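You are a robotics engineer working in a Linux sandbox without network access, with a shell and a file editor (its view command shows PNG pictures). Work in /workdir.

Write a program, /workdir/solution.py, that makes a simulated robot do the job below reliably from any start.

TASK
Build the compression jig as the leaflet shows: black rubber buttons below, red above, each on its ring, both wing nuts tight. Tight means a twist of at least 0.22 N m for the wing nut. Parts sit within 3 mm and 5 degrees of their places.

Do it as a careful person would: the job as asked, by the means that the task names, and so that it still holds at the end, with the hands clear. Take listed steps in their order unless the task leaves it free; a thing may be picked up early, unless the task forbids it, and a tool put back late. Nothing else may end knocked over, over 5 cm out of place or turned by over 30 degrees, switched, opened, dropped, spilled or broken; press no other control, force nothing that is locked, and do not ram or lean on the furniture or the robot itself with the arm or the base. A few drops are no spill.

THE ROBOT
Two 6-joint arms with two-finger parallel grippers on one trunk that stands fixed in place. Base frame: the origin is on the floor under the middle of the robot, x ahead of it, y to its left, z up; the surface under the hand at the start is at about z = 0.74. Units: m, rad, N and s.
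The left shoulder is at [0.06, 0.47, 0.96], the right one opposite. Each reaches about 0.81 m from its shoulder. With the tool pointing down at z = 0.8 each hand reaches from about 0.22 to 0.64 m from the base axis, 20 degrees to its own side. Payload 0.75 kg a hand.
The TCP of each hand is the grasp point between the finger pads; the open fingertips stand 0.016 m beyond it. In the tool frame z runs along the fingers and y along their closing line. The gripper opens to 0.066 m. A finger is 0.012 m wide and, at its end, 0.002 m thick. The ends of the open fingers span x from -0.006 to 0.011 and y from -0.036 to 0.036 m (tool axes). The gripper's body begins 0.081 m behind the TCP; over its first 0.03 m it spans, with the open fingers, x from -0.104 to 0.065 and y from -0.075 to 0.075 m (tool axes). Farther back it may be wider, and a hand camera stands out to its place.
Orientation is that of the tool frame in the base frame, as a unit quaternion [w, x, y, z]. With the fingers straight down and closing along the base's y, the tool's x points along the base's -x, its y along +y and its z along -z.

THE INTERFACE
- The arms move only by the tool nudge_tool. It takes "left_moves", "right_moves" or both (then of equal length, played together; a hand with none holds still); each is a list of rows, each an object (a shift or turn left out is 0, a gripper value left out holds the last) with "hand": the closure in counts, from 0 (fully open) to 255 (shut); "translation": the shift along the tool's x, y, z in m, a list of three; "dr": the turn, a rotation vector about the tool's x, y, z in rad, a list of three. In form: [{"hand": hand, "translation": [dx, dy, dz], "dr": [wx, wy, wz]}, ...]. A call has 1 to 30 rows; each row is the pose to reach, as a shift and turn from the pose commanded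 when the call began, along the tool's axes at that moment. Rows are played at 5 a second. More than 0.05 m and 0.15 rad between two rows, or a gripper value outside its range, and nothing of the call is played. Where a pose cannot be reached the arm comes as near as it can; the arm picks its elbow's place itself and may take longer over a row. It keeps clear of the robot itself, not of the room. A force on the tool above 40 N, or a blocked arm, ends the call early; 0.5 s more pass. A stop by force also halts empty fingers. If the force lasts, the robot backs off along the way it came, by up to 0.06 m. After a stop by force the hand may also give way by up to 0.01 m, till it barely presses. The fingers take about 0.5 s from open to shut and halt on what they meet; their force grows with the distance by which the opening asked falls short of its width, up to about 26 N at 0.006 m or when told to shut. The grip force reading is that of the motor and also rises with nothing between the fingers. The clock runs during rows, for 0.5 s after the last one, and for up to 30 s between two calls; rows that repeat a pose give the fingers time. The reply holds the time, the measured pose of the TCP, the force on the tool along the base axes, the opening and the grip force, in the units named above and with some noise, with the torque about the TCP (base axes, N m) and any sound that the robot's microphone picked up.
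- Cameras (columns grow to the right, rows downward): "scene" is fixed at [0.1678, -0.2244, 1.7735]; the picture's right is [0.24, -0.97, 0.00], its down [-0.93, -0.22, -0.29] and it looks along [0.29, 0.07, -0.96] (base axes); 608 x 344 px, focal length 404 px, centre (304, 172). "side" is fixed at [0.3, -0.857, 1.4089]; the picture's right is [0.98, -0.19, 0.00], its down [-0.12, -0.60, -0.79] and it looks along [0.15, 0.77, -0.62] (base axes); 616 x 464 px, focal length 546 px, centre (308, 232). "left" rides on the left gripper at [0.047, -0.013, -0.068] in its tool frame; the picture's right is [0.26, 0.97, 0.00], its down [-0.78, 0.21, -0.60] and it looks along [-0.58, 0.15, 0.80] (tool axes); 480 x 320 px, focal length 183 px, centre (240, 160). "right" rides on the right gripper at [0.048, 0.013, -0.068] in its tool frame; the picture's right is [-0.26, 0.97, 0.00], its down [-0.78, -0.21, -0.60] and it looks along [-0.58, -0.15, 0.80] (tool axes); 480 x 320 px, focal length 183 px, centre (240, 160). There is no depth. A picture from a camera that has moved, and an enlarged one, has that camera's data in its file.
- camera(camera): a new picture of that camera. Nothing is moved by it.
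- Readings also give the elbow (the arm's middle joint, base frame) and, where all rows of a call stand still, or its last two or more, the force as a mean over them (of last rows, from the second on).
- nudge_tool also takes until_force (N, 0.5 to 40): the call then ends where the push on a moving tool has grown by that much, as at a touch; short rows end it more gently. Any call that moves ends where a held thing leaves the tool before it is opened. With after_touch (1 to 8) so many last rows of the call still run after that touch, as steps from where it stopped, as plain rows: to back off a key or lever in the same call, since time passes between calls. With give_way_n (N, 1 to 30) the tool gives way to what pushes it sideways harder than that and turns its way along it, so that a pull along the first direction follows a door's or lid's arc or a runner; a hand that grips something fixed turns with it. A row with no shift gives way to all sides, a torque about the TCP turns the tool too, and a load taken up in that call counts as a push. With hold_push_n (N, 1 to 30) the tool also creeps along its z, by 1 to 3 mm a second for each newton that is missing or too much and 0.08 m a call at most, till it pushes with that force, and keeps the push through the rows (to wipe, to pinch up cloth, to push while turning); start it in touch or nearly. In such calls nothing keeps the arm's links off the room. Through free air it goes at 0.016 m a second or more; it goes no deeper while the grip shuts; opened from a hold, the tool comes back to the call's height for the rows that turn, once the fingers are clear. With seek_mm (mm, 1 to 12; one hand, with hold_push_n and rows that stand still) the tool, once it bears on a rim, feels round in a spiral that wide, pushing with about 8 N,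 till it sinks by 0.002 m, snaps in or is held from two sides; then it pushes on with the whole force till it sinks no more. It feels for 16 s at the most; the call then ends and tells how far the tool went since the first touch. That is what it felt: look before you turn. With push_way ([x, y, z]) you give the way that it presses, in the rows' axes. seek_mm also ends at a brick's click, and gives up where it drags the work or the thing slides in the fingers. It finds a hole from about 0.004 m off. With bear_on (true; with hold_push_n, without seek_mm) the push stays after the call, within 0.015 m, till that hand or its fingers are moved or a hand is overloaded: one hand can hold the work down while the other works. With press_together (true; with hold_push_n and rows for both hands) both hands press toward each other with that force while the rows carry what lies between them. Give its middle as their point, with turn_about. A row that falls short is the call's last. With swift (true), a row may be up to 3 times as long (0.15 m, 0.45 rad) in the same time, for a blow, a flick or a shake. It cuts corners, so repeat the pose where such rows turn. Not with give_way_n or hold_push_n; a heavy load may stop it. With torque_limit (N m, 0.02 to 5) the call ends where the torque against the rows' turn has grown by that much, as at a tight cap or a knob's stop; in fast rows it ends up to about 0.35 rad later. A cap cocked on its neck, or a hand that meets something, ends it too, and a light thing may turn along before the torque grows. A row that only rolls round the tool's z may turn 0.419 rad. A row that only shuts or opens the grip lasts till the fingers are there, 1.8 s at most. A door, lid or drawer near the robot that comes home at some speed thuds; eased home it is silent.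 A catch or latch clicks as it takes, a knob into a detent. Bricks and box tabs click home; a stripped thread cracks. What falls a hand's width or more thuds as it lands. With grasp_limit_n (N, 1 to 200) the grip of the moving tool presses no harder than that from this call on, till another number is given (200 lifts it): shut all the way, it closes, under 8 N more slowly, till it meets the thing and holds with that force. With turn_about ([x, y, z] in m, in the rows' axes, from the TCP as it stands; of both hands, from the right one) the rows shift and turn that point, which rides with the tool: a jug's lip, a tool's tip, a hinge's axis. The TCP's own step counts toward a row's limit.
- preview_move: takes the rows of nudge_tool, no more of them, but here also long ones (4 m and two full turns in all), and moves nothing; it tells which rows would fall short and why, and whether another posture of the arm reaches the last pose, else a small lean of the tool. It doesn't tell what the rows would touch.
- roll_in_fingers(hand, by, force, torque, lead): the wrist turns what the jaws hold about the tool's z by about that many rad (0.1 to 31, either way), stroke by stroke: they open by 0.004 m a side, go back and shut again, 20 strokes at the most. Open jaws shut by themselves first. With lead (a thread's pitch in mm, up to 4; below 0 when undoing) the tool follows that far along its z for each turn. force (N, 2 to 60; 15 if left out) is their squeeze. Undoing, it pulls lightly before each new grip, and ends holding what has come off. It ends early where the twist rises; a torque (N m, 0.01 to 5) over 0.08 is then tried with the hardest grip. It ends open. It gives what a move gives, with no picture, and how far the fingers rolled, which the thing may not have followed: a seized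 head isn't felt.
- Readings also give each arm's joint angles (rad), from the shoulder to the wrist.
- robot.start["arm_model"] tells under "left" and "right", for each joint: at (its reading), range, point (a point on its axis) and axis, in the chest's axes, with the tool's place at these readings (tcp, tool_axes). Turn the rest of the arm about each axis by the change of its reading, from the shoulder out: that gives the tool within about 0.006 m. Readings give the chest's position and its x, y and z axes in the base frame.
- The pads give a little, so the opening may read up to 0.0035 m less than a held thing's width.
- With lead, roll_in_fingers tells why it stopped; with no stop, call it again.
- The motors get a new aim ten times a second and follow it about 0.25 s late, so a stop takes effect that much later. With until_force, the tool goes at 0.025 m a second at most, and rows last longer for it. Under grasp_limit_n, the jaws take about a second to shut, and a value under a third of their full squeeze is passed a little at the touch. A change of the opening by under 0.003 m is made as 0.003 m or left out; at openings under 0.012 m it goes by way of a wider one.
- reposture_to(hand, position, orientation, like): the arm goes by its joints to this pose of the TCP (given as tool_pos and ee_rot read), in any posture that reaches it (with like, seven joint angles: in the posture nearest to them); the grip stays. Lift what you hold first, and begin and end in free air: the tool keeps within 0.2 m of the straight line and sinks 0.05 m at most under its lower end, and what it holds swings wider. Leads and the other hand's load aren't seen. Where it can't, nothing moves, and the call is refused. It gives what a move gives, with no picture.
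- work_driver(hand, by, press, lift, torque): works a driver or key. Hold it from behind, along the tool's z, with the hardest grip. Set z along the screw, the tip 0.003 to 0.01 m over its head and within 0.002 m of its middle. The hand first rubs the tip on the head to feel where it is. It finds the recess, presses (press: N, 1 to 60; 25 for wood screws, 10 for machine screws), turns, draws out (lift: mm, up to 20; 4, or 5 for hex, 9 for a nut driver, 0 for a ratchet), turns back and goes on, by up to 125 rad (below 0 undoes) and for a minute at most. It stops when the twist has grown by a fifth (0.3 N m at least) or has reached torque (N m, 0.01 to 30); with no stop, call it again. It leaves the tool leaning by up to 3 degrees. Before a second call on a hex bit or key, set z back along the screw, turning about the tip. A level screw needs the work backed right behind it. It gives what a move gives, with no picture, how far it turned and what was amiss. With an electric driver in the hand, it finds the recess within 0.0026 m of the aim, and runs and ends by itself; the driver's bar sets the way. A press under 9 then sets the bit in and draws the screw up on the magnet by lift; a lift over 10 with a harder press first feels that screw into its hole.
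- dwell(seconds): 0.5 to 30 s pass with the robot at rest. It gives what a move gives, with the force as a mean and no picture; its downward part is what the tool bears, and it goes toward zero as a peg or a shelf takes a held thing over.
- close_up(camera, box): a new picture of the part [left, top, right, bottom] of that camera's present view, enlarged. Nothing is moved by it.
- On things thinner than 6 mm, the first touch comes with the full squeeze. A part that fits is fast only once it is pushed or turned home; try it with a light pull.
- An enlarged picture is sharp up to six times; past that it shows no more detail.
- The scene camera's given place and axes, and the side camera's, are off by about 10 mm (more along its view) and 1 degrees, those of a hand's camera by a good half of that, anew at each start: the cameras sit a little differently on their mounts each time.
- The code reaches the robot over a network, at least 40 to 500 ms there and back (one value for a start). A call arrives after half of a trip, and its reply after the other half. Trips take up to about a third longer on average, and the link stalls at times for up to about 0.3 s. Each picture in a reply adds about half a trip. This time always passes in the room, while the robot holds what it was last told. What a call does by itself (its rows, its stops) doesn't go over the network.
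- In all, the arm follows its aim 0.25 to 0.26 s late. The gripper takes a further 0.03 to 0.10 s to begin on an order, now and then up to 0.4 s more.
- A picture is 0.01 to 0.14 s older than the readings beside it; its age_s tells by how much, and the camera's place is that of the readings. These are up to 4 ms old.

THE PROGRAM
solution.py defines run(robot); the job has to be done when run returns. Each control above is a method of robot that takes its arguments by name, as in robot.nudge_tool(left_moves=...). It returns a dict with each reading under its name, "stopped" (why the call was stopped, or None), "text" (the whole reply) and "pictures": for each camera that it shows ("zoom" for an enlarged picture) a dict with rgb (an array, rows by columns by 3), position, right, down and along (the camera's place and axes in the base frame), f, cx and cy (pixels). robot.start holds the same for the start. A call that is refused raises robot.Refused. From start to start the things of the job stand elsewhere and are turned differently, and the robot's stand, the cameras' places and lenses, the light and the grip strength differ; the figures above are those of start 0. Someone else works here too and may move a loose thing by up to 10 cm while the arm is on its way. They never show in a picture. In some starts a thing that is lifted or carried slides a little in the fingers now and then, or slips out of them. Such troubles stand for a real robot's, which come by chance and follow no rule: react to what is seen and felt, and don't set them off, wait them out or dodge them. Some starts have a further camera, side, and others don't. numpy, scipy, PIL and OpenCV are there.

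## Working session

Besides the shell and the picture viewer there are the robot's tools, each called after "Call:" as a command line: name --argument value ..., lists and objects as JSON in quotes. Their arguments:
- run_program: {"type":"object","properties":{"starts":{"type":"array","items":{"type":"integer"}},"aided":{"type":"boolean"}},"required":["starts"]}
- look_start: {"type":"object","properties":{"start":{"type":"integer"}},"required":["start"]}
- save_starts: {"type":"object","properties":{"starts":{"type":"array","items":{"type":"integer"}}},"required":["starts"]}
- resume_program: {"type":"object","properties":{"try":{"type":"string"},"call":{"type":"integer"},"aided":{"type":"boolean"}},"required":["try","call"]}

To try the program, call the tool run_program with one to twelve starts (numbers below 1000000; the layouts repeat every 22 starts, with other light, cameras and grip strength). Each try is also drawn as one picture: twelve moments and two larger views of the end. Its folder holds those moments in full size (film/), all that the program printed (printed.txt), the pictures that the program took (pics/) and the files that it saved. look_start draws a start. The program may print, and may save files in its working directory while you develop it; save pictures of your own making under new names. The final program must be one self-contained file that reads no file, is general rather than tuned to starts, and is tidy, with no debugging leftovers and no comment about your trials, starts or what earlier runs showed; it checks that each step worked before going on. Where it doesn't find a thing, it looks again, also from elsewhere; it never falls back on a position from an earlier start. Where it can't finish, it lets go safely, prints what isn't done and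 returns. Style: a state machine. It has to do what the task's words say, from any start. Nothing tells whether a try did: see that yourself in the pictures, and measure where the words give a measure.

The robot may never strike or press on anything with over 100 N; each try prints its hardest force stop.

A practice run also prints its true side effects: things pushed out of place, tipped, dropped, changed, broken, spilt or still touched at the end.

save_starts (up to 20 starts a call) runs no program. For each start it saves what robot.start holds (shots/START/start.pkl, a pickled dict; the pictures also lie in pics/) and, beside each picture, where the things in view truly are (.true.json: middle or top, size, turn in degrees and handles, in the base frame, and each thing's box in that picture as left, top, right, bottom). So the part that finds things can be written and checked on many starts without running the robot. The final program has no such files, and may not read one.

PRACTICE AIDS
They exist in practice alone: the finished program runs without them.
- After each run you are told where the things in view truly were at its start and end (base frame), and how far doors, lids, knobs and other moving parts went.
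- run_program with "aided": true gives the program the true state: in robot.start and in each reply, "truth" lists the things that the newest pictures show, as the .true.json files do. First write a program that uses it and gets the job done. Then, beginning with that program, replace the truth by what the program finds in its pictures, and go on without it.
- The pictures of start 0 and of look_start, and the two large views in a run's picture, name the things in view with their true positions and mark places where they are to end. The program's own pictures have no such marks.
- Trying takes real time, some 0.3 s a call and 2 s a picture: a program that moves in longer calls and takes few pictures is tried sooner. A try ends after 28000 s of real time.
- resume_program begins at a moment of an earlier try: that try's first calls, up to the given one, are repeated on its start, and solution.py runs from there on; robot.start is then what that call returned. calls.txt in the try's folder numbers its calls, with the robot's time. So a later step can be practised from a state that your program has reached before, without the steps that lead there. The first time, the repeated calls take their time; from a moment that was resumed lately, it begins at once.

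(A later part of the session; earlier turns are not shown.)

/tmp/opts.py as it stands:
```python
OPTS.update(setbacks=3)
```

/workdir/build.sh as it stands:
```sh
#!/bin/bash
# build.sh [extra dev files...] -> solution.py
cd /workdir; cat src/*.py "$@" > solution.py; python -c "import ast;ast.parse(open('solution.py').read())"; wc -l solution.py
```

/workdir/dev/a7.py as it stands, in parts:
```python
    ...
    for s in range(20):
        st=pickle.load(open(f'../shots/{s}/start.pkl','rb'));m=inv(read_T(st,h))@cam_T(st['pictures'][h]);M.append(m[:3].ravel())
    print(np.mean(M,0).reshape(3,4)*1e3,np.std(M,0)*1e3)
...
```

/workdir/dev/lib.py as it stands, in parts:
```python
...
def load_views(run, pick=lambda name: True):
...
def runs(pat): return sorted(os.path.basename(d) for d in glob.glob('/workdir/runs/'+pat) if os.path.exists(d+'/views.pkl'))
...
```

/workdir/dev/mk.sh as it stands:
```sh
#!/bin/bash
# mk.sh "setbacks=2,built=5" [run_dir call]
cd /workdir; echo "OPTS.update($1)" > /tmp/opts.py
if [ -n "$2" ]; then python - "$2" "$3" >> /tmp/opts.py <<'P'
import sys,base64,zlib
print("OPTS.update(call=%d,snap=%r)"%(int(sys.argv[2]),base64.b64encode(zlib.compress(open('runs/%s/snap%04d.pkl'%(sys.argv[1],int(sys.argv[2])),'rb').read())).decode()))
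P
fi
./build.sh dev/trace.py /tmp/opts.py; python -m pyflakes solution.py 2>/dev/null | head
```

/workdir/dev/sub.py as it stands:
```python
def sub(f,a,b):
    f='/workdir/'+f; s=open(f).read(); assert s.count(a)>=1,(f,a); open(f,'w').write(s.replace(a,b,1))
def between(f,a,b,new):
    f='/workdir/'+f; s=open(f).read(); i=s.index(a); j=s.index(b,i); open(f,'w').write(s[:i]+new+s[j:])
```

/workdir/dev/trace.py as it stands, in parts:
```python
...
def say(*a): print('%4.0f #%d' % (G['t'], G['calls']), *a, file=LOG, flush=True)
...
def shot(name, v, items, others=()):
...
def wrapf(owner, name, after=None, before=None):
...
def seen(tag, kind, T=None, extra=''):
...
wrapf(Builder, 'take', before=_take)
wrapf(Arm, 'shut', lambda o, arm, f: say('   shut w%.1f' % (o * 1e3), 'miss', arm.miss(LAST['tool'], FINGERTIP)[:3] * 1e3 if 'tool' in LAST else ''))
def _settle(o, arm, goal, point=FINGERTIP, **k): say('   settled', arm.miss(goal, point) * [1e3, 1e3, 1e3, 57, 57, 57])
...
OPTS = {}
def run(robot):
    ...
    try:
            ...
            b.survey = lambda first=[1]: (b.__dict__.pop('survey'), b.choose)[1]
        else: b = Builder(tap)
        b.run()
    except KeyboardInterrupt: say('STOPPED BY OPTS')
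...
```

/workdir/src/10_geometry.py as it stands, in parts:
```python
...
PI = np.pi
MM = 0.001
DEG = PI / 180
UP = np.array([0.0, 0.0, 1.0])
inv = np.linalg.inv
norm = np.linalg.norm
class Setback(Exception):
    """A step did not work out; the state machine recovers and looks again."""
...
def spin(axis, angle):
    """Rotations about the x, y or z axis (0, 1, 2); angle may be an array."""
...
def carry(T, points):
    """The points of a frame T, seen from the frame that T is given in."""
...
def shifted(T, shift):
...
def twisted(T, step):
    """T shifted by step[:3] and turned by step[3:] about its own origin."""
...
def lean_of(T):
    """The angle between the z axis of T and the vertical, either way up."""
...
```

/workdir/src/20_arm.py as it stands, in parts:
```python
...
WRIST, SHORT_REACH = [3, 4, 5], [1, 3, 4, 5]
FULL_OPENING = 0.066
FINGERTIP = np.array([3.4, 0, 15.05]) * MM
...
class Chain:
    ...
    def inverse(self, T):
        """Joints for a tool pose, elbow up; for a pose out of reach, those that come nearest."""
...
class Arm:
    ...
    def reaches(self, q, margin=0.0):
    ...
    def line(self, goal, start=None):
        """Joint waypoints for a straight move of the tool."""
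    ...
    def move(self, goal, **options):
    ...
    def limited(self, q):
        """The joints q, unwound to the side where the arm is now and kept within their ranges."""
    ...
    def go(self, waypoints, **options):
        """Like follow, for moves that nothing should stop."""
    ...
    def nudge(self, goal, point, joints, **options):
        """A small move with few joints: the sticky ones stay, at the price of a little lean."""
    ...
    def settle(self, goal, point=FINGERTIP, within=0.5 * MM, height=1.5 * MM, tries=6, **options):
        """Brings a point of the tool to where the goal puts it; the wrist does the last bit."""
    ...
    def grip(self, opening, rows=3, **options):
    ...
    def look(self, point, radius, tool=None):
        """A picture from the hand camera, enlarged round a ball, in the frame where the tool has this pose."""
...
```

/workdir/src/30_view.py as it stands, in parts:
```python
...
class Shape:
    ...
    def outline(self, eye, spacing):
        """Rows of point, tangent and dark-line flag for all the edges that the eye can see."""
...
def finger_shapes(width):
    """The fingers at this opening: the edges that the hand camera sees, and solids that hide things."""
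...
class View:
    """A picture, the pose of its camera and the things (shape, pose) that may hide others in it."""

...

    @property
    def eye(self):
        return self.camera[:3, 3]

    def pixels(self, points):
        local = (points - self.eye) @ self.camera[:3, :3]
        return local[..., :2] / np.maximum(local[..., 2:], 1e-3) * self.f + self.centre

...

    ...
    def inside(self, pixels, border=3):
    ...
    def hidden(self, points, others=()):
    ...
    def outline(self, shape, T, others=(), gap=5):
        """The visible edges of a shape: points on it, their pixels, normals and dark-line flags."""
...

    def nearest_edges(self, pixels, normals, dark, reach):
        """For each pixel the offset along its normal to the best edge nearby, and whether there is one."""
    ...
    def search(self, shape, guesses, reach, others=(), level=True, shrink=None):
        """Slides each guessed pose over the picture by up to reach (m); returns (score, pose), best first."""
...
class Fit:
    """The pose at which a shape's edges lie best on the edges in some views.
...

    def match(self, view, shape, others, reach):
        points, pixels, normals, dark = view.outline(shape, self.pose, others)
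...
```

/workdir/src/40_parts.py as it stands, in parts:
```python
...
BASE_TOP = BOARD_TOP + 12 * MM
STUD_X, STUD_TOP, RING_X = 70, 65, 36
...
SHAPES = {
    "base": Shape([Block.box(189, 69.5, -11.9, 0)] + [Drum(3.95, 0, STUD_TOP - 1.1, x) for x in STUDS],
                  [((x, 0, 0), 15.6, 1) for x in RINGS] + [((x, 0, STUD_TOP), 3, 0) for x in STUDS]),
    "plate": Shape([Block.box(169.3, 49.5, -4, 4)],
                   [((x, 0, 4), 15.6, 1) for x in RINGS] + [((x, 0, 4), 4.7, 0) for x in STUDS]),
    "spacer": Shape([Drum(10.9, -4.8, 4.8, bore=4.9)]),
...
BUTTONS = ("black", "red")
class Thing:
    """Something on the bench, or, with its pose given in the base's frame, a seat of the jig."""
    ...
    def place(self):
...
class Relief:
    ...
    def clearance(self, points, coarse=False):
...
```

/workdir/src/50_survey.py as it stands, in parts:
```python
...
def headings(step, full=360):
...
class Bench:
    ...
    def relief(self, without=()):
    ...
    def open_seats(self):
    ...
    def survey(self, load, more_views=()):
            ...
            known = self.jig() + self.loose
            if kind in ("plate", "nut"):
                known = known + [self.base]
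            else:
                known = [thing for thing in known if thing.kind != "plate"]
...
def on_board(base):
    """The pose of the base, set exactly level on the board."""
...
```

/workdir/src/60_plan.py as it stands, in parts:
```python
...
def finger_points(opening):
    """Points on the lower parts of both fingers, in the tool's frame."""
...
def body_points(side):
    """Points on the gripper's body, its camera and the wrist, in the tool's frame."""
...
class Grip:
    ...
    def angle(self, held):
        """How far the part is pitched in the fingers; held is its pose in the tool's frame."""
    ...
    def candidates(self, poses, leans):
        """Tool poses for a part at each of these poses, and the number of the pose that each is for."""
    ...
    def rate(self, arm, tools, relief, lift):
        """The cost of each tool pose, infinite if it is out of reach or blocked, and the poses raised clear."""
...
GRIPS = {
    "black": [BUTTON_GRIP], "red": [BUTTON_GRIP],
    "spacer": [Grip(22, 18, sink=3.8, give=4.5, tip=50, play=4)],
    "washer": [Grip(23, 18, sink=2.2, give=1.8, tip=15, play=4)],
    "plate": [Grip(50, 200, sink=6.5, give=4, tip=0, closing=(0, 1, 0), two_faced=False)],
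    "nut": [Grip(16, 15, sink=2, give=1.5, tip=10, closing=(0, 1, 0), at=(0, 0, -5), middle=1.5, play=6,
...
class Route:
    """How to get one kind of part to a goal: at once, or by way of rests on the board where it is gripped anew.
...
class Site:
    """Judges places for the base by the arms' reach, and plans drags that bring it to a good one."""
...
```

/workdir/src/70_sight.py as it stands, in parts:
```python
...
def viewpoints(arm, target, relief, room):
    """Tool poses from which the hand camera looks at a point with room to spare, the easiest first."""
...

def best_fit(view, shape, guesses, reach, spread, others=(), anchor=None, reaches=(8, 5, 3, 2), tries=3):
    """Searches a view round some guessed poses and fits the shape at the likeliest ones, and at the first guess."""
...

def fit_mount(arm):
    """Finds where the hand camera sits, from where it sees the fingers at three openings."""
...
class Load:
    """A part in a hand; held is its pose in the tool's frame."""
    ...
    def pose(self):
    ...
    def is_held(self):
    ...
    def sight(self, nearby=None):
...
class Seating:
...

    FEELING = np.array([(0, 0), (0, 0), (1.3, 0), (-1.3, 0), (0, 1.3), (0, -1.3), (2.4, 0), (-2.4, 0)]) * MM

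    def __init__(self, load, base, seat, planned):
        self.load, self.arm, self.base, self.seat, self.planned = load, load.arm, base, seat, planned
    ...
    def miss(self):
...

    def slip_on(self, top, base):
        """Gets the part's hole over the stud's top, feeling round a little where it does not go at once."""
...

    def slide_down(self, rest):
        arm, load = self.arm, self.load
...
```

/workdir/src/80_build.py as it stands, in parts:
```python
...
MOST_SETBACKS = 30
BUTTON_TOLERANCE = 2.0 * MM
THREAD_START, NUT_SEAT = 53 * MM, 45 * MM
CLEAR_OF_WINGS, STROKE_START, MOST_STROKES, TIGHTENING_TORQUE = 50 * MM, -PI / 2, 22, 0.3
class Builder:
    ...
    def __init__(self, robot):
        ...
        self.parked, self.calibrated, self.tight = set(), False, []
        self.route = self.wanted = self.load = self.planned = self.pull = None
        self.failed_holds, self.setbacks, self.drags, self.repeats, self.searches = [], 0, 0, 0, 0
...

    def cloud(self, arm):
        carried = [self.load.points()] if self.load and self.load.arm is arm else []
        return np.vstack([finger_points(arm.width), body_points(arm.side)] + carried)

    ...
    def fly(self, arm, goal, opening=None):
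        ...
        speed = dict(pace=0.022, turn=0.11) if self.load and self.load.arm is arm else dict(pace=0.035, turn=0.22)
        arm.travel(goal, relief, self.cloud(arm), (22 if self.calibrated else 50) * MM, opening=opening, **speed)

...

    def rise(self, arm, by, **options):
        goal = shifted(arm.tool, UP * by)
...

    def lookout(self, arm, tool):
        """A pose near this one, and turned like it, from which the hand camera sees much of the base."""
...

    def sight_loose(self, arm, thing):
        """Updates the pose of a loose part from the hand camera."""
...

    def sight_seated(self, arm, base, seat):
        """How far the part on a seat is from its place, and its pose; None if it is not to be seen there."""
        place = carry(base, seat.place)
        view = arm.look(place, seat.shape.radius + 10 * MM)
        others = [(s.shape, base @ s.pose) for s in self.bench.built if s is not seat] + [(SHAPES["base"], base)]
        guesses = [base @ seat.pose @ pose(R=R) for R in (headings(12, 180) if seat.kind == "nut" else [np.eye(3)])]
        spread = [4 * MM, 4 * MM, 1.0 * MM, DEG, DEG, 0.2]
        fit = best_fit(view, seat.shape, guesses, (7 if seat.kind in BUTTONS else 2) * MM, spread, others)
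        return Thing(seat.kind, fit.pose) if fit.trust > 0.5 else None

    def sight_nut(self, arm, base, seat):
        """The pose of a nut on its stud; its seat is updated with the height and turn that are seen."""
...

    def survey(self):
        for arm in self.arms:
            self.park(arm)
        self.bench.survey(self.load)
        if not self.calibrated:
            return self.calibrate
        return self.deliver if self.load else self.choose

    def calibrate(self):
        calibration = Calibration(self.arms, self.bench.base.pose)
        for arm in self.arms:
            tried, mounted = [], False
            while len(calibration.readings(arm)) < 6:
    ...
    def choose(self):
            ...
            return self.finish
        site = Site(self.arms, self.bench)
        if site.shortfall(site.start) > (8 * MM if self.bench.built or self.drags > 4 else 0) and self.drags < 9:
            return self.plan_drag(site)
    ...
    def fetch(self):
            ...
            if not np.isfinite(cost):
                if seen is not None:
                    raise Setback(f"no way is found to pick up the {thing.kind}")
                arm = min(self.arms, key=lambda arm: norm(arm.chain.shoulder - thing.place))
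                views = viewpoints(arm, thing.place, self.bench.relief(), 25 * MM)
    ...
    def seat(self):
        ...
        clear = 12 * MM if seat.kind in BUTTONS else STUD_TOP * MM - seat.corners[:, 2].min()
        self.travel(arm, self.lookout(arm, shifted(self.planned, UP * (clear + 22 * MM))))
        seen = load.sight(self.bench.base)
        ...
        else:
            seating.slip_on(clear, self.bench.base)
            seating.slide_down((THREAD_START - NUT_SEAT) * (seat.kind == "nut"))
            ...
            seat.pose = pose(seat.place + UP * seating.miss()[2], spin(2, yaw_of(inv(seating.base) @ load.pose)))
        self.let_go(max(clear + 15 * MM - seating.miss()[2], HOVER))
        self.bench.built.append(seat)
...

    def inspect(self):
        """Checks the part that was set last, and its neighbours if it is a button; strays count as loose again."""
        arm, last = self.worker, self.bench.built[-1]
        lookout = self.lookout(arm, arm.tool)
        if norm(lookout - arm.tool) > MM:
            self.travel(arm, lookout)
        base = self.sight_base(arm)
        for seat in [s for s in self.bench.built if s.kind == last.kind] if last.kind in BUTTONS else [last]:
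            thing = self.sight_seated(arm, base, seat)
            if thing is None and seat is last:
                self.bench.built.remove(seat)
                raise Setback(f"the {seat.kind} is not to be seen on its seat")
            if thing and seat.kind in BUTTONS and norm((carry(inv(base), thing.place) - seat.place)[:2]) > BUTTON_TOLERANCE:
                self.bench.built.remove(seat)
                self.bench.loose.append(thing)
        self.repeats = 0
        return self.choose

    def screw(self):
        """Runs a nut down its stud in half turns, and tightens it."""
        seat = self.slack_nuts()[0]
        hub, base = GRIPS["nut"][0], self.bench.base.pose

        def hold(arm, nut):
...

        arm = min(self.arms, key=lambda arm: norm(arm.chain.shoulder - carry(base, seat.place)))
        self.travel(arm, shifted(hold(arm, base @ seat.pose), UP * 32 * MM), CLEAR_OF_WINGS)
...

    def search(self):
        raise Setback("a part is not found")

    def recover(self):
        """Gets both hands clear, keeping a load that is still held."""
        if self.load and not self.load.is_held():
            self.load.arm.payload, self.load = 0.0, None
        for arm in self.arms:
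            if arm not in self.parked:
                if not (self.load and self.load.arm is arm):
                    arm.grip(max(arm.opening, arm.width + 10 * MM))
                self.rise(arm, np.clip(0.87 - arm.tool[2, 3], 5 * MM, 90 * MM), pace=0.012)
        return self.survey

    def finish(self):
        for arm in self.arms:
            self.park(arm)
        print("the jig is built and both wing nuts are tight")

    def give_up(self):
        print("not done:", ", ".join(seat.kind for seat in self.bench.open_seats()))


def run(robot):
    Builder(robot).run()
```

View /workdir/pics/m.png

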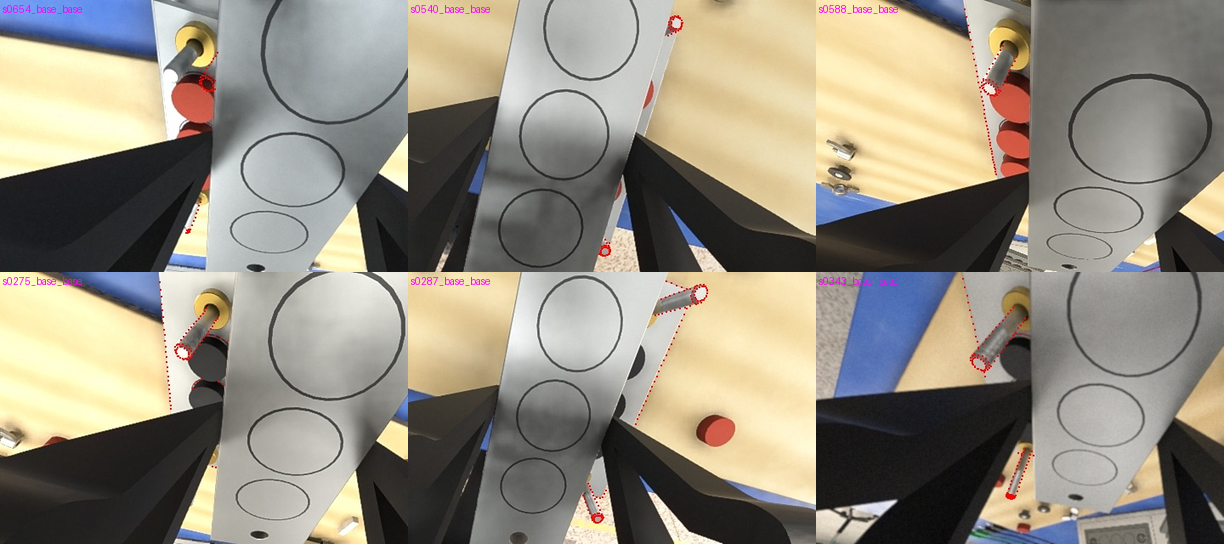

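```bash
cd /workdir; python - <<'E'
import sys; sys.path.insert(0,'dev')
from sub import *
sub('src/30_view.py','''    def match(self, view''','''    @property
    def evidence(self):
        """For weighing poses against each other: one that hides its edges gains nothing by it."""
        return self.count * (self.support - 0.4)

    def match(self, view''')
between('src/70_sight.py','def best_fit','def fit_mount','''def best_fit(view, shape, guesses, reach, spread, others=(), anchor=None, reaches=(8, 5, 3, 2), tries=3, level=False):
    """Fits a shape right at the first guess, and unless that is good, at the likeliest poses round all guesses."""
    sights = [(view, shape, others)]
    near = Fit(sights, guesses[0], spread, anchor, (4, 3, 2, 2))
    if near.trust > 0.86:
        return near
    starts = guesses[:1] + [T for _, T in view.search(shape, guesses, reach, others, level)[:tries]]
    far = max((Fit(sights, T, spread, anchor, reaches) for T in starts), key=lambda fit: fit.evidence)
    return far if far.evidence > near.evidence + 0.04 * near.count else near


''')
E
cat > dev/t_held.py <<'E'
exec(open('/workdir/dev/lib.py').read())
class A: pass
for run in runs(sys.argv[1]):
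    prev=None; line=[]
    for r in load_views(run,lambda n:n.split('_')[0] in('held','loose') and n.split('_')[1] in sys.argv[2:]):
        if r.name.startswith('loose'):
            if line: print(run[4:],' '.join(line))
            prev=None; line=[]; continue
        l=Load.__new__(Load); l.kind=r.kind; l.shape=SHAPES[r.kind]; l.grip=GRIPS[r.kind][0]; l.held=r.T if prev is None else prev; l.is_held=lambda:True
        l.arm=A(); l.arm.look=lambda *a:r.view; l.arm.tool=np.eye(4); n=None
        if r.others: n=A(); n.shape,n.pose=r.others[0]
        got=[]; bf=best_fit
        def best_fit(*a,**k): got.append(bf(*a,**k)); return got[-1]
        l.sight(n); best_fit=bf; prev=l.held
        line.append('%s%.0f/%.0f(%.0f)'%('' if len(line) else r.kind[0]+str(r.call)+':',l.grip.angle(l.held)/DEG,l.grip.angle(r.T)/DEG,got[0].trust*100))
    print(run[4:],' '.join(line))
E
python dev/t_held.py '021*' black red
```

```text
start0 r59:8/8(86) 7/9(84)
start0 b155:2/2(92) 2/12(92) 2/1(93) 2/2(95) 2/2(92)
start0 b186:1/1(89) 1/1(93) 1/12(93) 2/14(92)
start0 b216:-23/-23(86) -23/-24(95) -23/-23(94) -23/-23(86)
start0 b242:1/1(95) 1/1(89) 1/1(92) 1/1(95)
start0 r448:3/3(81) 3/13(78) 3/16(86) 2/39(93) 2/20(93)
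start0 r480:0/0(95) 0/0(91) 0/0(94) 0/0(94)
start0 r504:1/12(89) 1/13(93) 1/20(92) 1/20(92)
start0 r533:-56/-56(86) -56/-56(82)
start0 r552:1/1(94) 1/1(92) 1/12(95) 2/1(91) 2/2(93)
start1 b60:0/11(89) 0/0(82)
start1 b168:-0/0(87) -1/20(86) 1/1(88) 1/1(89) 1/1(90) 1/19(91) 1/1(90)
start1 b206:1/1(85) 1/-1(79) 1/40(87) 1/19(85)
start1 b241:-0/-0(84) -1/-0(83) 1/1(85) 1/21(89) 8/8(83) 8/8(85)
start1 b279:-1/-1(86) -0/-0(86) -1/19(81) -1/23(84) -1/18(84) -2/19(85)
start1 b313:-15/-15(81) -15/-15(83) -15/-15(90) -15/-15(91)
start1 r478:1/1(93) 1/1(93) 1/1(91) 1/1(93)
start1 r505:-1/-1(85) 0/0(92) 0/0(89) 1/1(93)
start1 r530:0/1(87) 0/0(91) 0/25(90) 2/2(92) 2/18(92) 3/3(90)
start1 
start4 r61:0/0(93) 0/0(92)
start4 b182:1/1(93) 1/1(94) 1/1(85) -0/-0(87) 1/1(90) 1/-1(88)
start4 b223:0/0(83) 0/-1(89) 0/0(92) 0/0(93) 0/0(94)
start4 b258:-19/-19(93) -19/11(89) -19/-19(94) -19/-17(91) -19/6(92) -7/-7(95) -7/34(93) -7/15(89) -7/-7(94) -7/15(94) -7/-7(94) -7/15(91) -7/-7(93) -7/15(94) -7/-7(93) -7/-1(92) -7/-7(94) -6/-5(90)
start4 r539:1/1(89) 1/1(88) 1/1(91) 1/1(92) 1/1(91)
start4 r568:1/1(93) 1/1(91) 1/1(94) 1/1(93)
start4 r596:-0/-0(84) 1/1(90) 1/1(93) 0/0(82)
start4 r621:1/1(93) 1/0(92) 1/1(94) 1/1(94)
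start5 b124:1/1(82) 1/1(87) 1/1(89) 2/2(87) 1/1(86)
start5 b155:6/6(87) 6/3(87) 6/3(88) 5/3(84)
start5 b179:0/0(91) 0/0(89) 0/0(87) 0/0(90)
start5 b208:-29/-29(89) -29/-29(85) -29/-29(90) -29/-29(84)
start5 b232:17/17(79) 17/16(79) 17/38(84) 17/37(82)
start5 b256:1/1(88) 0/-1(82) 1/1(89) 1/1(92)
start5 r449:0/0(88) -0/-0(81) 0/0(89) 0/0(89)
start5 r476:-1/-1(86) -1/-1(87) -1/1(87) 1/1(90)
start5 r503:-29/-29(81) -30/-30(89) -30/-30(90) -30/-30(78)
```

```bash
cd /workdir; python - <<'E'
import sys; sys.path.insert(0,'dev')
from sub import *
f='src/70_sight.py'
between(f,'    FEELING =','    def __init__(self, load, base','''    STIRS = [(1.5 * MM, 0), (2.5 * MM, 0), (3.5 * MM, 0), (2 * MM, 1.2 * DEG), (3.2 * MM, -2 * DEG), (4.5 * MM, 0)]

''')
between(f,'    def slip_on','    def slide_down','''    def is_on(self, top):
        """Whether the stud is well inside the part's hole, or both studs if it is a plate."""
        if self.miss()[2] > top - 3.2 * MM:
            return False
        self.load.sight(Thing("base", self.base))
        span = STUD_X * MM if self.load.kind == "plate" else 5 * MM
        return self.miss()[2] + span * np.sin(lean_of(inv(self.base) @ self.load.pose)) < top - 3.2 * MM

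    def slip_on(self, top):
        """Bears the part lightly on the stud's top, and stirs it in widening circles till it sinks."""
        arm, load = self.arm, self.load
        heavy = load.kind == "plate"
        for _ in range(2):
            arm.move(self.tool(top + 7 * MM), pace=0.01)
            if not load.sight(Thing("base", self.base)):
                raise Setback(f"the {load.kind} is not to be seen in the fingers")
            arm.settle(self.tool(top + 5 * MM), load.foot, within=(1.0 if heavy else 0.5) * MM, height=2.5 * MM, tries=4)
            goal, foot = self.tool(top - (9 if heavy else 6) * MM), load.foot
            arm.nudge(goal, foot, SHORT_REACH, pace=0.0025, free=False)
            for radius, twist in self.STIRS:
                if self.is_on(top):
                    return
                if lean_of(goal @ load.held) > (6 if heavy else 12) * DEG:
                    break
                angles = np.arange(10) * PI / 4
                hub = pose(carry(goal, foot))
                rounds = pose(radius * spin(2, angles)[..., 0], spin(2, heavy * twist * np.sin(1.6 * angles)))
                arm.go(arm.limited(arm.chain.inverse(np.vstack([hub @ rounds @ inv(hub) @ goal, [goal]]))),
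                       pace=max(radius, 2.5 * MM), free=False)
            if self.is_on(top):
                return
        raise Setback(f"the {load.kind} does not go onto the stud")

''')
f='src/50_survey.py'
sub(f,'''            if kind in ("plate", "nut"):
                known = known + [self.base]
''','''            if kind in ("plate", "nut"):
                known += [self.base] + [thing for thing in self.fixtures[1:] if kind == "nut"]
''')
f='src/80_build.py'
between(f,'    def lookout','    def sight_loose','''    def lookouts(self, arm, tool, opening, seats=()):
        """Poses near this one, and turned like it, from which the base and some seats are seen; the best first."""
        base, view, fingers = self.bench.base, View(arm.wide, pose()), finger_shapes(opening)[1]
        sideways = (0, -55, 55, -90, 90) if self.load and self.load.kind == "plate" else (0, -45, 45)
        shifts = np.array([(x, y, z) for x in range(-80, 81, 40) for y in sideways for z in (0, 30)]) * MM
        tools = shifted(np.tile(tool, (len(shifts), 1, 1)), shifts @ base.pose[:3, :3].T)
        clear = self.bench.relief().clearance(carry(tools, self.cloud(arm, opening)), coarse=True) > 8 * MM
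        ranked = []
        for k in np.flatnonzero(arm.reaches(arm.chain.inverse(tools)) & clear):
            view.camera, view.blockers = tools[k] @ arm.mount, [(fingers, tools[k])]
            others = self.obstructions(arm, tools[k])
            points = view.outline(base.shape, base.pose, others, gap=0)[0]
            stud_tops = len(set(np.sign(points[points[:, 2] > (STUD_TOP - 2) * MM, 0])))
            extent = np.ptp(points[:, 0]) if len(points) else 0
            shares = [view.share_seen(seat.shape, base.pose @ seat.pose, others) for seat in seats]
            ranked.append((len(points) / 250 + 0.15 * stud_tops + 3 * extent - 2.5 * norm(shifts[k])
                           + 1.5 * min(shares, default=0), k))
        return [tools[k] for _, k in sorted(ranked, reverse=True)] or [tool]

    def sight_base(self, arm, moved=0.0):
        """The pose of the base as this hand sees it; moved is how far it may have gone since it was last seen."""
        base, others = self.bench.base, self.obstructions(arm, arm.tool)
        view = arm.look(carry(base.pose, UP * 20 * MM), 0.1)
        fit = best_fit(view, base.shape, [base.pose], 5 * MM, [1.5 * MM] * 3 + [0.25 * DEG] * 3, others, base.pose,
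                       (6, 4, 3, 2, 2), tries=1, level=True)
        if moved or fit.trust < 0.7:
            reach = max(moved, 10 * MM)
            guesses = [twisted(base.pose, np.r_[0, 0, 0, 0, 0, k * reach / 0.4]) for k in sorted(range(-5, 6), key=abs)]
            wider = best_fit(view, base.shape, guesses, reach, [6 * MM, 6 * MM, 1.5 * MM, 0.4 * DEG, 0.4 * DEG, 0.1], others)
            fit = wider if moved or wider.evidence > fit.evidence + 0.1 * fit.count else fit
        if fit.trust < 0.5 or abs(fit.pose[2, 3] - BASE_TOP) > 7 * MM:
            raise Setback("the base is not where it was")
        base.pose = on_board(fit.pose)
        return fit.pose

''')
sub(f,'''    def cloud(self, arm):''','''    def cloud(self, arm, opening=None):''')
sub(f,'''np.vstack([finger_points(arm.width), body_points(arm.side)] + carried)''','''np.vstack([finger_points(arm.width), finger_points(opening or arm.width), body_points(arm.side)] + carried)''')
sub(f,'''arm.travel(goal, relief, self.cloud(arm), (22''','''arm.travel(goal, relief, self.cloud(arm, opening), (22''')
between(f,'    def sight_seated','    def sight_nut','''    def sight_seated(self, arm, base, seat):
        """The part that is on or near a seat, or None if none is to be seen there."""
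        view = arm.look(carry(base, seat.place), seat.shape.radius + 10 * MM)
        others = [(s.shape, base @ s.pose) for s in self.bench.built if s is not seat] + [(SHAPES["base"], base)]
        guesses = [base @ seat.pose @ pose(R=R) for R in (headings(12, 180) if seat.kind == "nut" else [np.eye(3)])]
        spread = [4 * MM, 4 * MM, (0.3 if seat.kind in BUTTONS else 1.5) * MM, DEG, DEG, 0.2]
        fit = best_fit(view, seat.shape, guesses, (7 if seat.kind in BUTTONS else 2) * MM, spread, others, level=True)
        return Thing(seat.kind, fit.pose) if fit.trust > 0.55 else None

''')
sub(f,'''self.travel(arm, self.lookout(arm, shifted(self.planned, UP * (clear + 22 * MM))))''','''self.travel(arm, self.lookouts(arm, shifted(self.planned, UP * (clear + 22 * MM)), arm.width)[0])''')
sub(f,'''seating.slip_on(clear, self.bench.base)''','''seating.slip_on(clear)''')
sub(f,'''        self.let_go(max(clear + 15 * MM - seating.miss()[2], HOVER))''','''        self.let_go(max(BASE_TOP + (STUD_TOP + 14) * MM - carry(arm.tool, FINGERTIP)[2], 35 * MM))''')
between(f,'    def inspect','    def screw','''    def inspect(self):
        """Checks the part that was set last, and its neighbours if it is a button; strays count as loose again."""
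        arm, bench, last = self.worker, self.bench, self.bench.built[-1]
        unseen = [seat for seat in bench.built if seat.kind == last.kind] if last.kind in BUTTONS else [last]
        tried = []
        while unseen and len(tried) < 3:
            lookouts = self.lookouts(arm, arm.tool, FULL_OPENING, unseen)
            tried.append(next((T for T in lookouts if all(norm(T - t) > 35 * MM for t in tried)), lookouts[0]))
            self.travel(arm, tried[-1], FULL_OPENING)
            base = self.sight_base(arm)
            for seat, thing in [(seat, self.sight_seated(arm, base, seat)) for seat in unseen]:
                if thing:
                    unseen.remove(seat)
                    if seat.kind in BUTTONS and norm((carry(inv(base), thing.place) - seat.place)[:2]) > BUTTON_TOLERANCE:
                        bench.built.remove(seat)
                        bench.loose.append(thing)
        if unseen:
            bench.built = [seat for seat in bench.built if seat not in unseen]
            raise Setback(f"the {last.kind} is not to be seen on its seat")
        self.repeats = 0
        return self.choose

''')
sub('src/30_view.py','''    def nearest_edges''','''    def share_seen(self, shape, T, others):
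        """The share of a shape's outline that is in the picture and not hidden."""
        points = carry(T, shape.outline(carry(inv(T), self.eye), shape.radius / 5)[:, :3])
        return np.mean(self.inside(self.pixels(points), 15) & ~self.hidden(points, others))

    def nearest_edges''')
between(f,'    def search(self)','def run(robot)','''    def search(self):
        """Looks over the board with a hand camera, a few places at a time, for a part that has not been found."""
        kind, views = self.bench.open_seats()[0].kind, []
        spots = [self.bench.base.place, *carry(self.bench.board.pose, SEARCH_SPOTS)]
        for _ in range(3):
            spot = spots[self.searches % len(spots)]
            self.searches += 1
            arm = self.nearest_arm(spot)
            for tool in viewpoints(arm, spot, self.bench.relief(), 30 * MM)[:1]:
                self.travel(arm, tool, FULL_OPENING)
                views.append(arm.look(spot, 0.3))
        self.park_both()
        self.bench.survey(None, views)
        if not any(thing.kind == kind for thing in self.bench.loose):
            raise Setback(f"a {kind} is not to be found")
        return self.choose

    def recover(self):
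        """Gets both hands clear, keeping a load that is still held."""
        if self.load and not self.load.is_held():
            self.load.arm.payload, self.load = 0.0, None
        for arm in self.arms:
            if arm not in self.parked:
                if not (self.load and self.load.arm is arm):
                    arm.grip(max(arm.opening, arm.width + 10 * MM))
                self.rise(arm, np.clip(0.87 - arm.tool[2, 3], 5 * MM, 90 * MM), pace=0.012)
        return self.survey

    def finish(self):
        self.park_both()
        print("the jig is built and both wing nuts are tight")

    def give_up(self):
        """Puts down what is held, gets the hands clear and tells what is left undone."""
        for step in (self.recover, self.unload, self.recover, self.park_both):
            try:
                step()
            except (Setback, self.robot.Refused) as setback:
                print(f"setback in giving up: {setback}")
        undone = [f"set a {seat.kind}" for seat in self.bench.open_seats()]
        print("not done:", ", ".join(undone + ["tighten a nut"] * (2 - len(self.tight))))

    def unload(self):
        if self.load:
            self.route = Route(self.arms, self.bench, self.load.kind, None, self.chance)
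            self.deliver()()


''')
sub(f,'''    def rise(self''','''    def park_both(self):
        for arm in self.arms:
            self.park(arm)

    def nearest_arm(self, place):
        return min(self.arms, key=lambda arm: norm(arm.chain.shoulder - place))

    def rise(self''')
sub(f,'''arm = min(self.arms, key=lambda arm: norm(arm.chain.shoulder - thing.place))''','''arm = self.nearest_arm(thing.place)''')
sub(f,'''arm = min(self.arms, key=lambda arm: norm(arm.chain.shoulder - carry(base, seat.place)))''','''arm = self.nearest_arm(carry(base, seat.place))''')
between(f,'    def survey(self)','    def calibrate','''    def survey(self):
        self.park_both()
        self.bench.survey(self.load)
        if not self.calibrated:
            return self.calibrate
        if not self.load:
            return self.choose
        goal = self.route.goal if self.route.goal is None else self.bench.base.pose @ self.bench.open_seats()[0].pose
        self.route = Route(self.arms, self.bench, self.load.kind, goal, self.chance)
        return self.deliver

''')
sub(f,'''                if seen is not None:
                    raise''','''                if seen is not None:
                    self.bench.decoys.append(thing.place.copy())
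                    raise''')
sub(f,'''        site = Site(self.arms, self.bench)
''','''        for thing in self.bench.loose:
            for seat in [seat for seat in seats if seat.kind == thing.kind == seats[0].kind][:3]:
                if abs(carry(inv(self.bench.base.pose), thing.place) - seat.place).max() < thing.leeway:
                    pass
        site = Site(self.arms, self.bench)
''')
between(f,'        for thing in self.bench.loose:\n            for seat in [seat','        site = Site','')
sub(f,'''self.route = self.wanted = self.load = self.planned = self.pull = None''','''self.route = self.wanted = self.load = self.planned = self.rest = self.pull = self.worker = None''')
sub(f,'''THREAD_START,''','''SEARCH_SPOTS = [(x, y, 0) for x in (-0.1, 0.1) for y in (-0.3, -0.1, 0.1, 0.3)]
THREAD_START,''')
sub('src/80_build.py','BUTTON_TOLERANCE = 2.0','BUTTON_TOLERANCE = 1.8')
E
grep -n "open_seats" src/*.py | wc -l; python dev/mock.py 0 2>&1 | tail -5
```

```text
7
the jig is built and both wing nuts are tight
0 13s cpu, 983s sim, 417 calls re:R0+0 ~ DRAG DRAG DRAG sp:L0+0 sp:R0-10 bl:R0+0 bl:R0+0 bl:R0-15 pl:L0-10 sp:L0+0 sp:L0-20 re:R0+0 re:R0+0 re:R0+35 ~ re:R0+0 pl:L0+25 wa:R0+0 wa:R0+0 nu:R1-40 ~ nu:R0+0 nu:R1-40 ~ nu:R0+0 SCREW SCREW
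```

```bash
cd /workdir; cat > dev/x_tips.py <<'E'
def tips_choose(b):
    arm=b.arms[1]; grip=GRIPS['nut'][1]
    thing=min((t for t in b.bench.loose if t.kind=='nut'),key=lambda t:norm(t.place-arm.chain.shoulder))
    b.route=None
    for n,(lean,force,press,at) in enumerate(OPTS['trials']):
        grip.force,grip.press,grip.at=force,press*MM,np.array([0,0,at*MM])
        def hold():
            tools=grip.candidates(thing.pose[None],np.array([lean,-lean])*DEG)[0]
            cost,tools=grip.rate(arm,tools,b.bench.relief(without=[thing]),45*MM)
            if not np.isfinite(cost).any(): raise Setback('no hold')
            return tools[(cost+0.5*norm(tools-arm.tool,axis=(1,2))).argmin()]
        try:
            b.travel(arm,shifted(hold(),UP*HOVER),grip.opening); b.sight_loose(arm,thing); tool=hold()
            say('TRIAL',lean,force,press,at)
            b.take(arm,grip,tool,thing)
            say('RESULT ok',lean,force,press,at,'lean%.0f'%(np.arcsin(tool[2,0])/DEG))
            arm.move(shifted(tool,UP*.5*MM),pace=.008,free=False); b.let_go(HOVER)
        except Setback as e:
            say('RESULT FAIL',lean,force,press,at,str(e)[-70:]); b.load=None; arm.grip(grip.opening); b.rise(arm,20*MM)
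        if thing not in b.bench.loose: b.bench.loose.append(thing)
        try: b.sight_loose(arm,thing)
        except Setback: pass
    raise KeyboardInterrupt
E
python - <<'E'
import sys; sys.path.insert(0,'dev')
from sub import *
sub('dev/trace.py','''        else: b = Builder(tap)
''','''        else:
            b = Builder(tap); mode = OPTS.get('modes', {}).get(int(round(robot.start['left_tool_pos'][0] * 1e3)), OPTS.get('mode'))
            if mode == 'tips': b.choose = lambda: tips_choose(b)
            elif mode: b.bench.seats = [s for s in b.bench.seats if s.kind in mode.split()]
''')
sub('dev/trace.py','''wrapf(Arm, 'shut', lambda o, arm, f: say(''','''def _shut(o, arm, f):
    if f < 12: v = arm.look(FINGERTIP, 28 * MM, pose()); shot('shut_nut', v, [])
wrapf(Arm, 'shut', _shut)
wrapf(Arm, 'shut', lambda o, arm, f: say(''')
import pickle
print({s:round(pickle.load(open(f'shots/{s}/start.pkl','rb'))['left_tool_pos'][0]*1e3,1) for s in range(20)})
E
sed -i 's#./build.sh dev/trace.py#./build.sh dev/trace.py $EXTRA#' dev/mk.sh
```

```text
{0: 329.4, 1: 332.8, 2: 334.1, 3: 353.8, 4: 301.2, 5: 386.9, 6: 340.1, 7: 371.0, 8: 347.9, 9: 346.2, 10: 345.0, 11: 398.8, 12: 313.2, 13: 281.5, 14: 280.8, 15: 286.2, 16: 337.5, 17: 341.9, 18: 343.8, 19: 336.7}
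```

```bash
cd /workdir; EXTRA=dev/x_tips.py dev/mk.sh "setbacks=4,modes={329:'tips',301:'tips',387:'nut',333:'nut'},trials=[(35,6,5,2),(35,10,5,2),(35,15,5,2),(35,6,2,2),(35,10,2,3.5),(35,6,5,3.5),(20,6,5,2),(20,10,2,3.5),(40,10,5,3.5),(40,25,2,3.5),(35,6,5,2)]"
```

```text
2313 solution.py
```

Call:
run_program --starts '[0,4,5,1]' --aided true

```text
start 0: the program ran to its end; ended at 277 s after 190 calls; force stops 0; side effects: none; picture: runs/022_start0/film.png
truly, at the start (base frame, m): compression jig base middle [0.527, -0.017, 0.79], turned 8.0 degrees; brass spacer middle [0.393, 0.028, 0.757], turned -55.0 degrees; brass spacer middle [0.378, 0.099, 0.757], turned 107.0 degrees; black rubber button middle [0.375, -0.142, 0.758], turned 116.0 degrees; black rubber button middle [0.471, -0.302, 0.758], turned 59.0 degrees; black rubber button middle [0.655, -0.447, 0.754], turned 48.0 degrees; pressure plate middle [0.515, 0.14, 0.766], turned -90.0 degrees; brass spacer middle [0.378, 0.174, 0.757], turned -151.0 degrees; brass spacer middle [0.448, 0.183, 0.757], turned -54.0 degrees; red rubber button middle [0.396, -0.089, 0.758], turned 52.0 degrees; red rubber button middle [0.548, -0.435, 0.758], turned -60.0 degrees; red rubber button middle [0.498, -0.456, 0.754], turned -180.0 degrees; pressure plate middle [0.6, 0.14, 0.766], turned -90.0 degrees; thick washer middle [0.58, -0.25, 0.762], turned -90.0 degrees; thick washer middle [0.58, -0.31, 0.762], turned -90.0 degrees; wing nut middle [0.633, -0.271, 0.76], turned -115.0 degrees
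truly, at the end (base frame, m): compression jig base middle [0.527, -0.017, 0.79], turned 8.0 degrees; brass spacer middle [0.393, 0.028, 0.757], turned -55.0 degrees; brass spacer middle [0.378, 0.099, 0.757], turned 107.0 degrees; black rubber button middle [0.375, -0.142, 0.758], turned 116.0 degrees; black rubber button middle [0.471, -0.302, 0.758], turned 59.0 degrees; black rubber button middle [0.655, -0.447, 0.754], turned 48.0 degrees; pressure plate middle [0.515, 0.14, 0.766], turned -90.0 degrees; brass spacer middle [0.378, 0.174, 0.757], turned -151.0 degrees; brass spacer middle [0.448, 0.183, 0.757], turned -54.0 degrees; red rubber button middle [0.396, -0.089, 0.758], turned 52.0 degrees; red rubber button middle [0.548, -0.435, 0.758], turned -60.0 degrees; red rubber button middle [0.498, -0.456, 0.754], turned -180.0 degrees; pressure plate middle [0.6, 0.14, 0.766], turned -90.0 degrees; thick washer middle [0.58, -0.25, 0.762], turned -90.0 degrees; thick washer middle [0.58, -0.31, 0.762], turned -90.0 degrees; wing nut middle [0.633, -0.271, 0.76], turned -115.0 degrees

start 4: the program ran to its end; ended at 287 s after 197 calls; force stops 0; side effects: none; picture: runs/022_start4/film.png
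truly, at the start (base frame, m): compression jig base middle [0.558, -0.015, 0.79], turned -174.0 degrees; brass spacer middle [0.364, 0.124, 0.757], turned -93.0 degrees; brass spacer middle [0.397, 0.24, 0.757], turned -95.0 degrees; black rubber button middle [0.429, 0.035, 0.758], turned -85.0 degrees; black rubber button middle [0.475, -0.339, 0.758], turned 12.0 degrees; black rubber button middle [0.634, -0.196, 0.758], turned -130.0 degrees; pressure plate middle [0.515, 0.24, 0.766], turned -90.0 degrees; brass spacer middle [0.45, 0.211, 0.757], turned 71.0 degrees; brass spacer middle [0.451, 0.346, 0.757], turned -24.0 degrees; red rubber button middle [0.392, -0.125, 0.758], turned 24.0 degrees; red rubber button middle [0.359, -0.066, 0.758], turned -179.0 degrees; red rubber button middle [0.552, -0.302, 0.758], turned -90.0 degrees; pressure plate middle [0.6, 0.24, 0.766], turned -90.0 degrees; thick washer middle [0.58, -0.15, 0.762], turned -90.0 degrees; thick washer middle [0.58, -0.21, 0.762], turned -90.0 degrees; wing nut middle [0.534, -0.172, 0.76], turned -44.0 degrees
truly, at the end (base frame, m): compression jig base middle [0.558, -0.015, 0.79], turned -174.0 degrees; brass spacer middle [0.364, 0.124, 0.757], turned -93.0 degrees; brass spacer middle [0.397, 0.24, 0.757], turned -95.0 degrees; black rubber button middle [0.429, 0.035, 0.758], turned -85.0 degrees; black rubber button middle [0.475, -0.339, 0.758], turned 12.0 degrees; black rubber button middle [0.634, -0.196, 0.758], turned -130.0 degrees; pressure plate middle [0.515, 0.24, 0.766], turned -90.0 degrees; brass spacer middle [0.45, 0.211, 0.757], turned 71.0 degrees; brass spacer middle [0.451, 0.346, 0.757], turned -24.0 degrees; red rubber button middle [0.392, -0.125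, 0.758], turned 24.0 degrees; red rubber button middle [0.359, -0.066, 0.758], turned -179.0 degrees; red rubber button middle [0.552, -0.302, 0.758], turned -90.0 degrees; pressure plate middle [0.6, 0.24, 0.766], turned -90.0 degrees; thick washer middle [0.58, -0.15, 0.762], turned -90.0 degrees; thick washer middle [0.58, -0.21, 0.762], turned -90.0 degrees; wing nut middle [0.542, -0.174, 0.762], turned -110.0 degrees

start 5: the program ran to its end; ended at 357 s after 176 calls; force stops 0; side effects: none; picture: runs/022_start5/film.png
truly, at the start (base frame, m): compression jig base middle [0.453, -0.033, 0.79], turned 1.0 degrees; brass spacer middle [0.343, 0.097, 0.757], turned -71.0 degrees; brass spacer middle [0.432, 0.251, 0.757], turned -111.0 degrees; black rubber button middle [0.479, -0.179, 0.758], turned -113.0 degrees; black rubber button middle [0.624, -0.068, 0.758], turned -144.0 degrees; black rubber button middle [0.356, -0.243, 0.758], turned -164.0 degrees; pressure plate middle [0.515, 0.14, 0.766], turned -90.0 degrees; brass spacer middle [0.436, 0.108, 0.757], turned -23.0 degrees; brass spacer middle [0.391, 0.243, 0.757], turned 17.0 degrees; red rubber button middle [0.382, -0.17, 0.758], turned -105.0 degrees; red rubber button middle [0.548, -0.449, 0.753], turned -72.0 degrees; red rubber button middle [0.368, -0.376, 0.758], turned 100.0 degrees; pressure plate middle [0.6, 0.14, 0.766], turned -90.0 degrees; thick washer middle [0.58, -0.25, 0.762], turned -90.0 degrees; thick washer middle [0.58, -0.31, 0.762], turned -90.0 degrees; wing nut middle [0.515, -0.114, 0.76], turned 82.0 degrees
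truly, at the end (base frame, m): compression jig base middle [0.38, -0.064, 0.79], turned 15.0 degrees; brass spacer middle [0.343, 0.097, 0.757], turned -71.0 degrees; brass spacer middle [0.432, 0.251, 0.757], turned -111.0 degrees; black rubber button middle [0.479, -0.179, 0.758], turned -113.0 degrees; black rubber button middle [0.624, -0.068, 0.758], turned -144.0 degrees; black rubber button middle [0.361, -0.238, 0.758], turned -165.0 degrees; pressure plate middle [0.515, 0.14, 0.766], turned -90.0 degrees; brass spacer middle [0.436, 0.108, 0.757], turned -23.0 degrees; brass spacer middle [0.391, 0.243, 0.757], turned 17.0 degrees; red rubber button middle [0.382, -0.17, 0.758], turned -105.0 degrees; red rubber button middle [0.548, -0.449, 0.753], turned -73.0 degrees; red rubber button middle [0.368, -0.376, 0.758], turned 100.0 degrees; pressure plate middle [0.6, 0.14, 0.766], turned -90.0 degrees; thick washer middle [0.58, -0.25, 0.762], turned -90.0 degrees; thick washer middle [0.58, -0.31, 0.762], turned -90.0 degrees; wing nut middle [0.616, -0.309, 0.762], turned 104.0 degrees
setback in fetch: no way is found to pick up the nut
setback in fetch: the nut is not where it was
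setback in fetch: the nut is not where it was
setback in fetch: the fingers do not get down to the nut
setback in fetch: the nut is not where it was

start 1: the program ran to its end; ended at 320 s after 175 calls; force stops 0; side effects: none; picture: runs/022_start1/film.png
truly, at the start (base frame, m): compression jig base middle [0.515, -0.09, 0.79], turned -90.0 degrees; brass spacer middle [0.601, 0.024, 0.757], turned 104.0 degrees; brass spacer middle [0.429, 0.096, 0.757], turned -104.0 degrees; black rubber button middle [0.445, -0.137, 0.758], turned 55.0 degrees; black rubber button middle [0.365, -0.215, 0.758], turned -131.0 degrees; black rubber button middle [0.428, -0.447, 0.754], turned -48.0 degrees; pressure plate middle [0.515, 0.14, 0.766], turned -90.0 degrees; brass spacer middle [0.412, 0.159, 0.757], turned -52.0 degrees; brass spacer middle [0.398, 0.225, 0.757], turned 171.0 degrees; red rubber button middle [0.477, -0.234, 0.758], turned 25.0 degrees; red rubber button middle [0.345, -0.353, 0.758], turned 97.0 degrees; red rubber button middle [0.625, -0.383, 0.758], turned -93.0 degrees; pressure plate middle [0.6, 0.14, 0.766], turned -90.0 degrees; thick washer middle [0.58, -0.25, 0.762], turned -90.0 degrees; thick washer middle [0.58, -0.31, 0.762], turned -90.0 degrees; wing nut middle [0.624, -0.23, 0.76], turned -80.0 degrees
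truly, at the end (base frame, m): compression jig base middle [0.478, -0.176, 0.79], turned -105.0 degrees; brass spacer middle [0.601, 0.024, 0.757], turned 104.0 degrees; brass spacer middle [0.429, 0.096, 0.757], turned -104.0 degrees; black rubber button middle [0.436, -0.141, 0.758], turned 36.0 degrees; black rubber button middle [0.365, -0.215, 0.758], turned -131.0 degrees; black rubber button middle [0.428, -0.447, 0.754], turned -48.0 degrees; pressure plate middle [0.515, 0.14, 0.766], turned -90.0 degrees; brass spacer middle [0.412, 0.159, 0.757], turned -52.0 degrees; brass spacer middle [0.398, 0.225, 0.757], turned 171.0 degrees; red rubber button middle [0.459, -0.284, 0.758], turned 19.0 degrees; red rubber button middle [0.345, -0.353, 0.758], turned 97.0 degrees; red rubber button middle [0.625, -0.383, 0.758], turned -93.0 degrees; pressure plate middle [0.6, 0.14, 0.766], turned -90.0 degrees; thick washer middle [0.58, -0.25, 0.762], turned -90.0 degrees; thick washer middle [0.579, -0.31, 0.762], turned -90.0 degrees; wing nut middle [0.619, -0.413, 0.762], turned -18.0 degrees
setback in set_down: the right arm was stopped: stopped in row 8 (right hand): the held thing left the tool; the commanded pose is now the measured one
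setback in fetch: the fingers do not get down to the nut
setback in fetch: the nut is not where it was
setback in set_down: the left arm was stopped: stopped in row 6 (left hand): the held thing left the tool; the commanded pose is now the measured one
setback in fetch: the nut is not where it was
```

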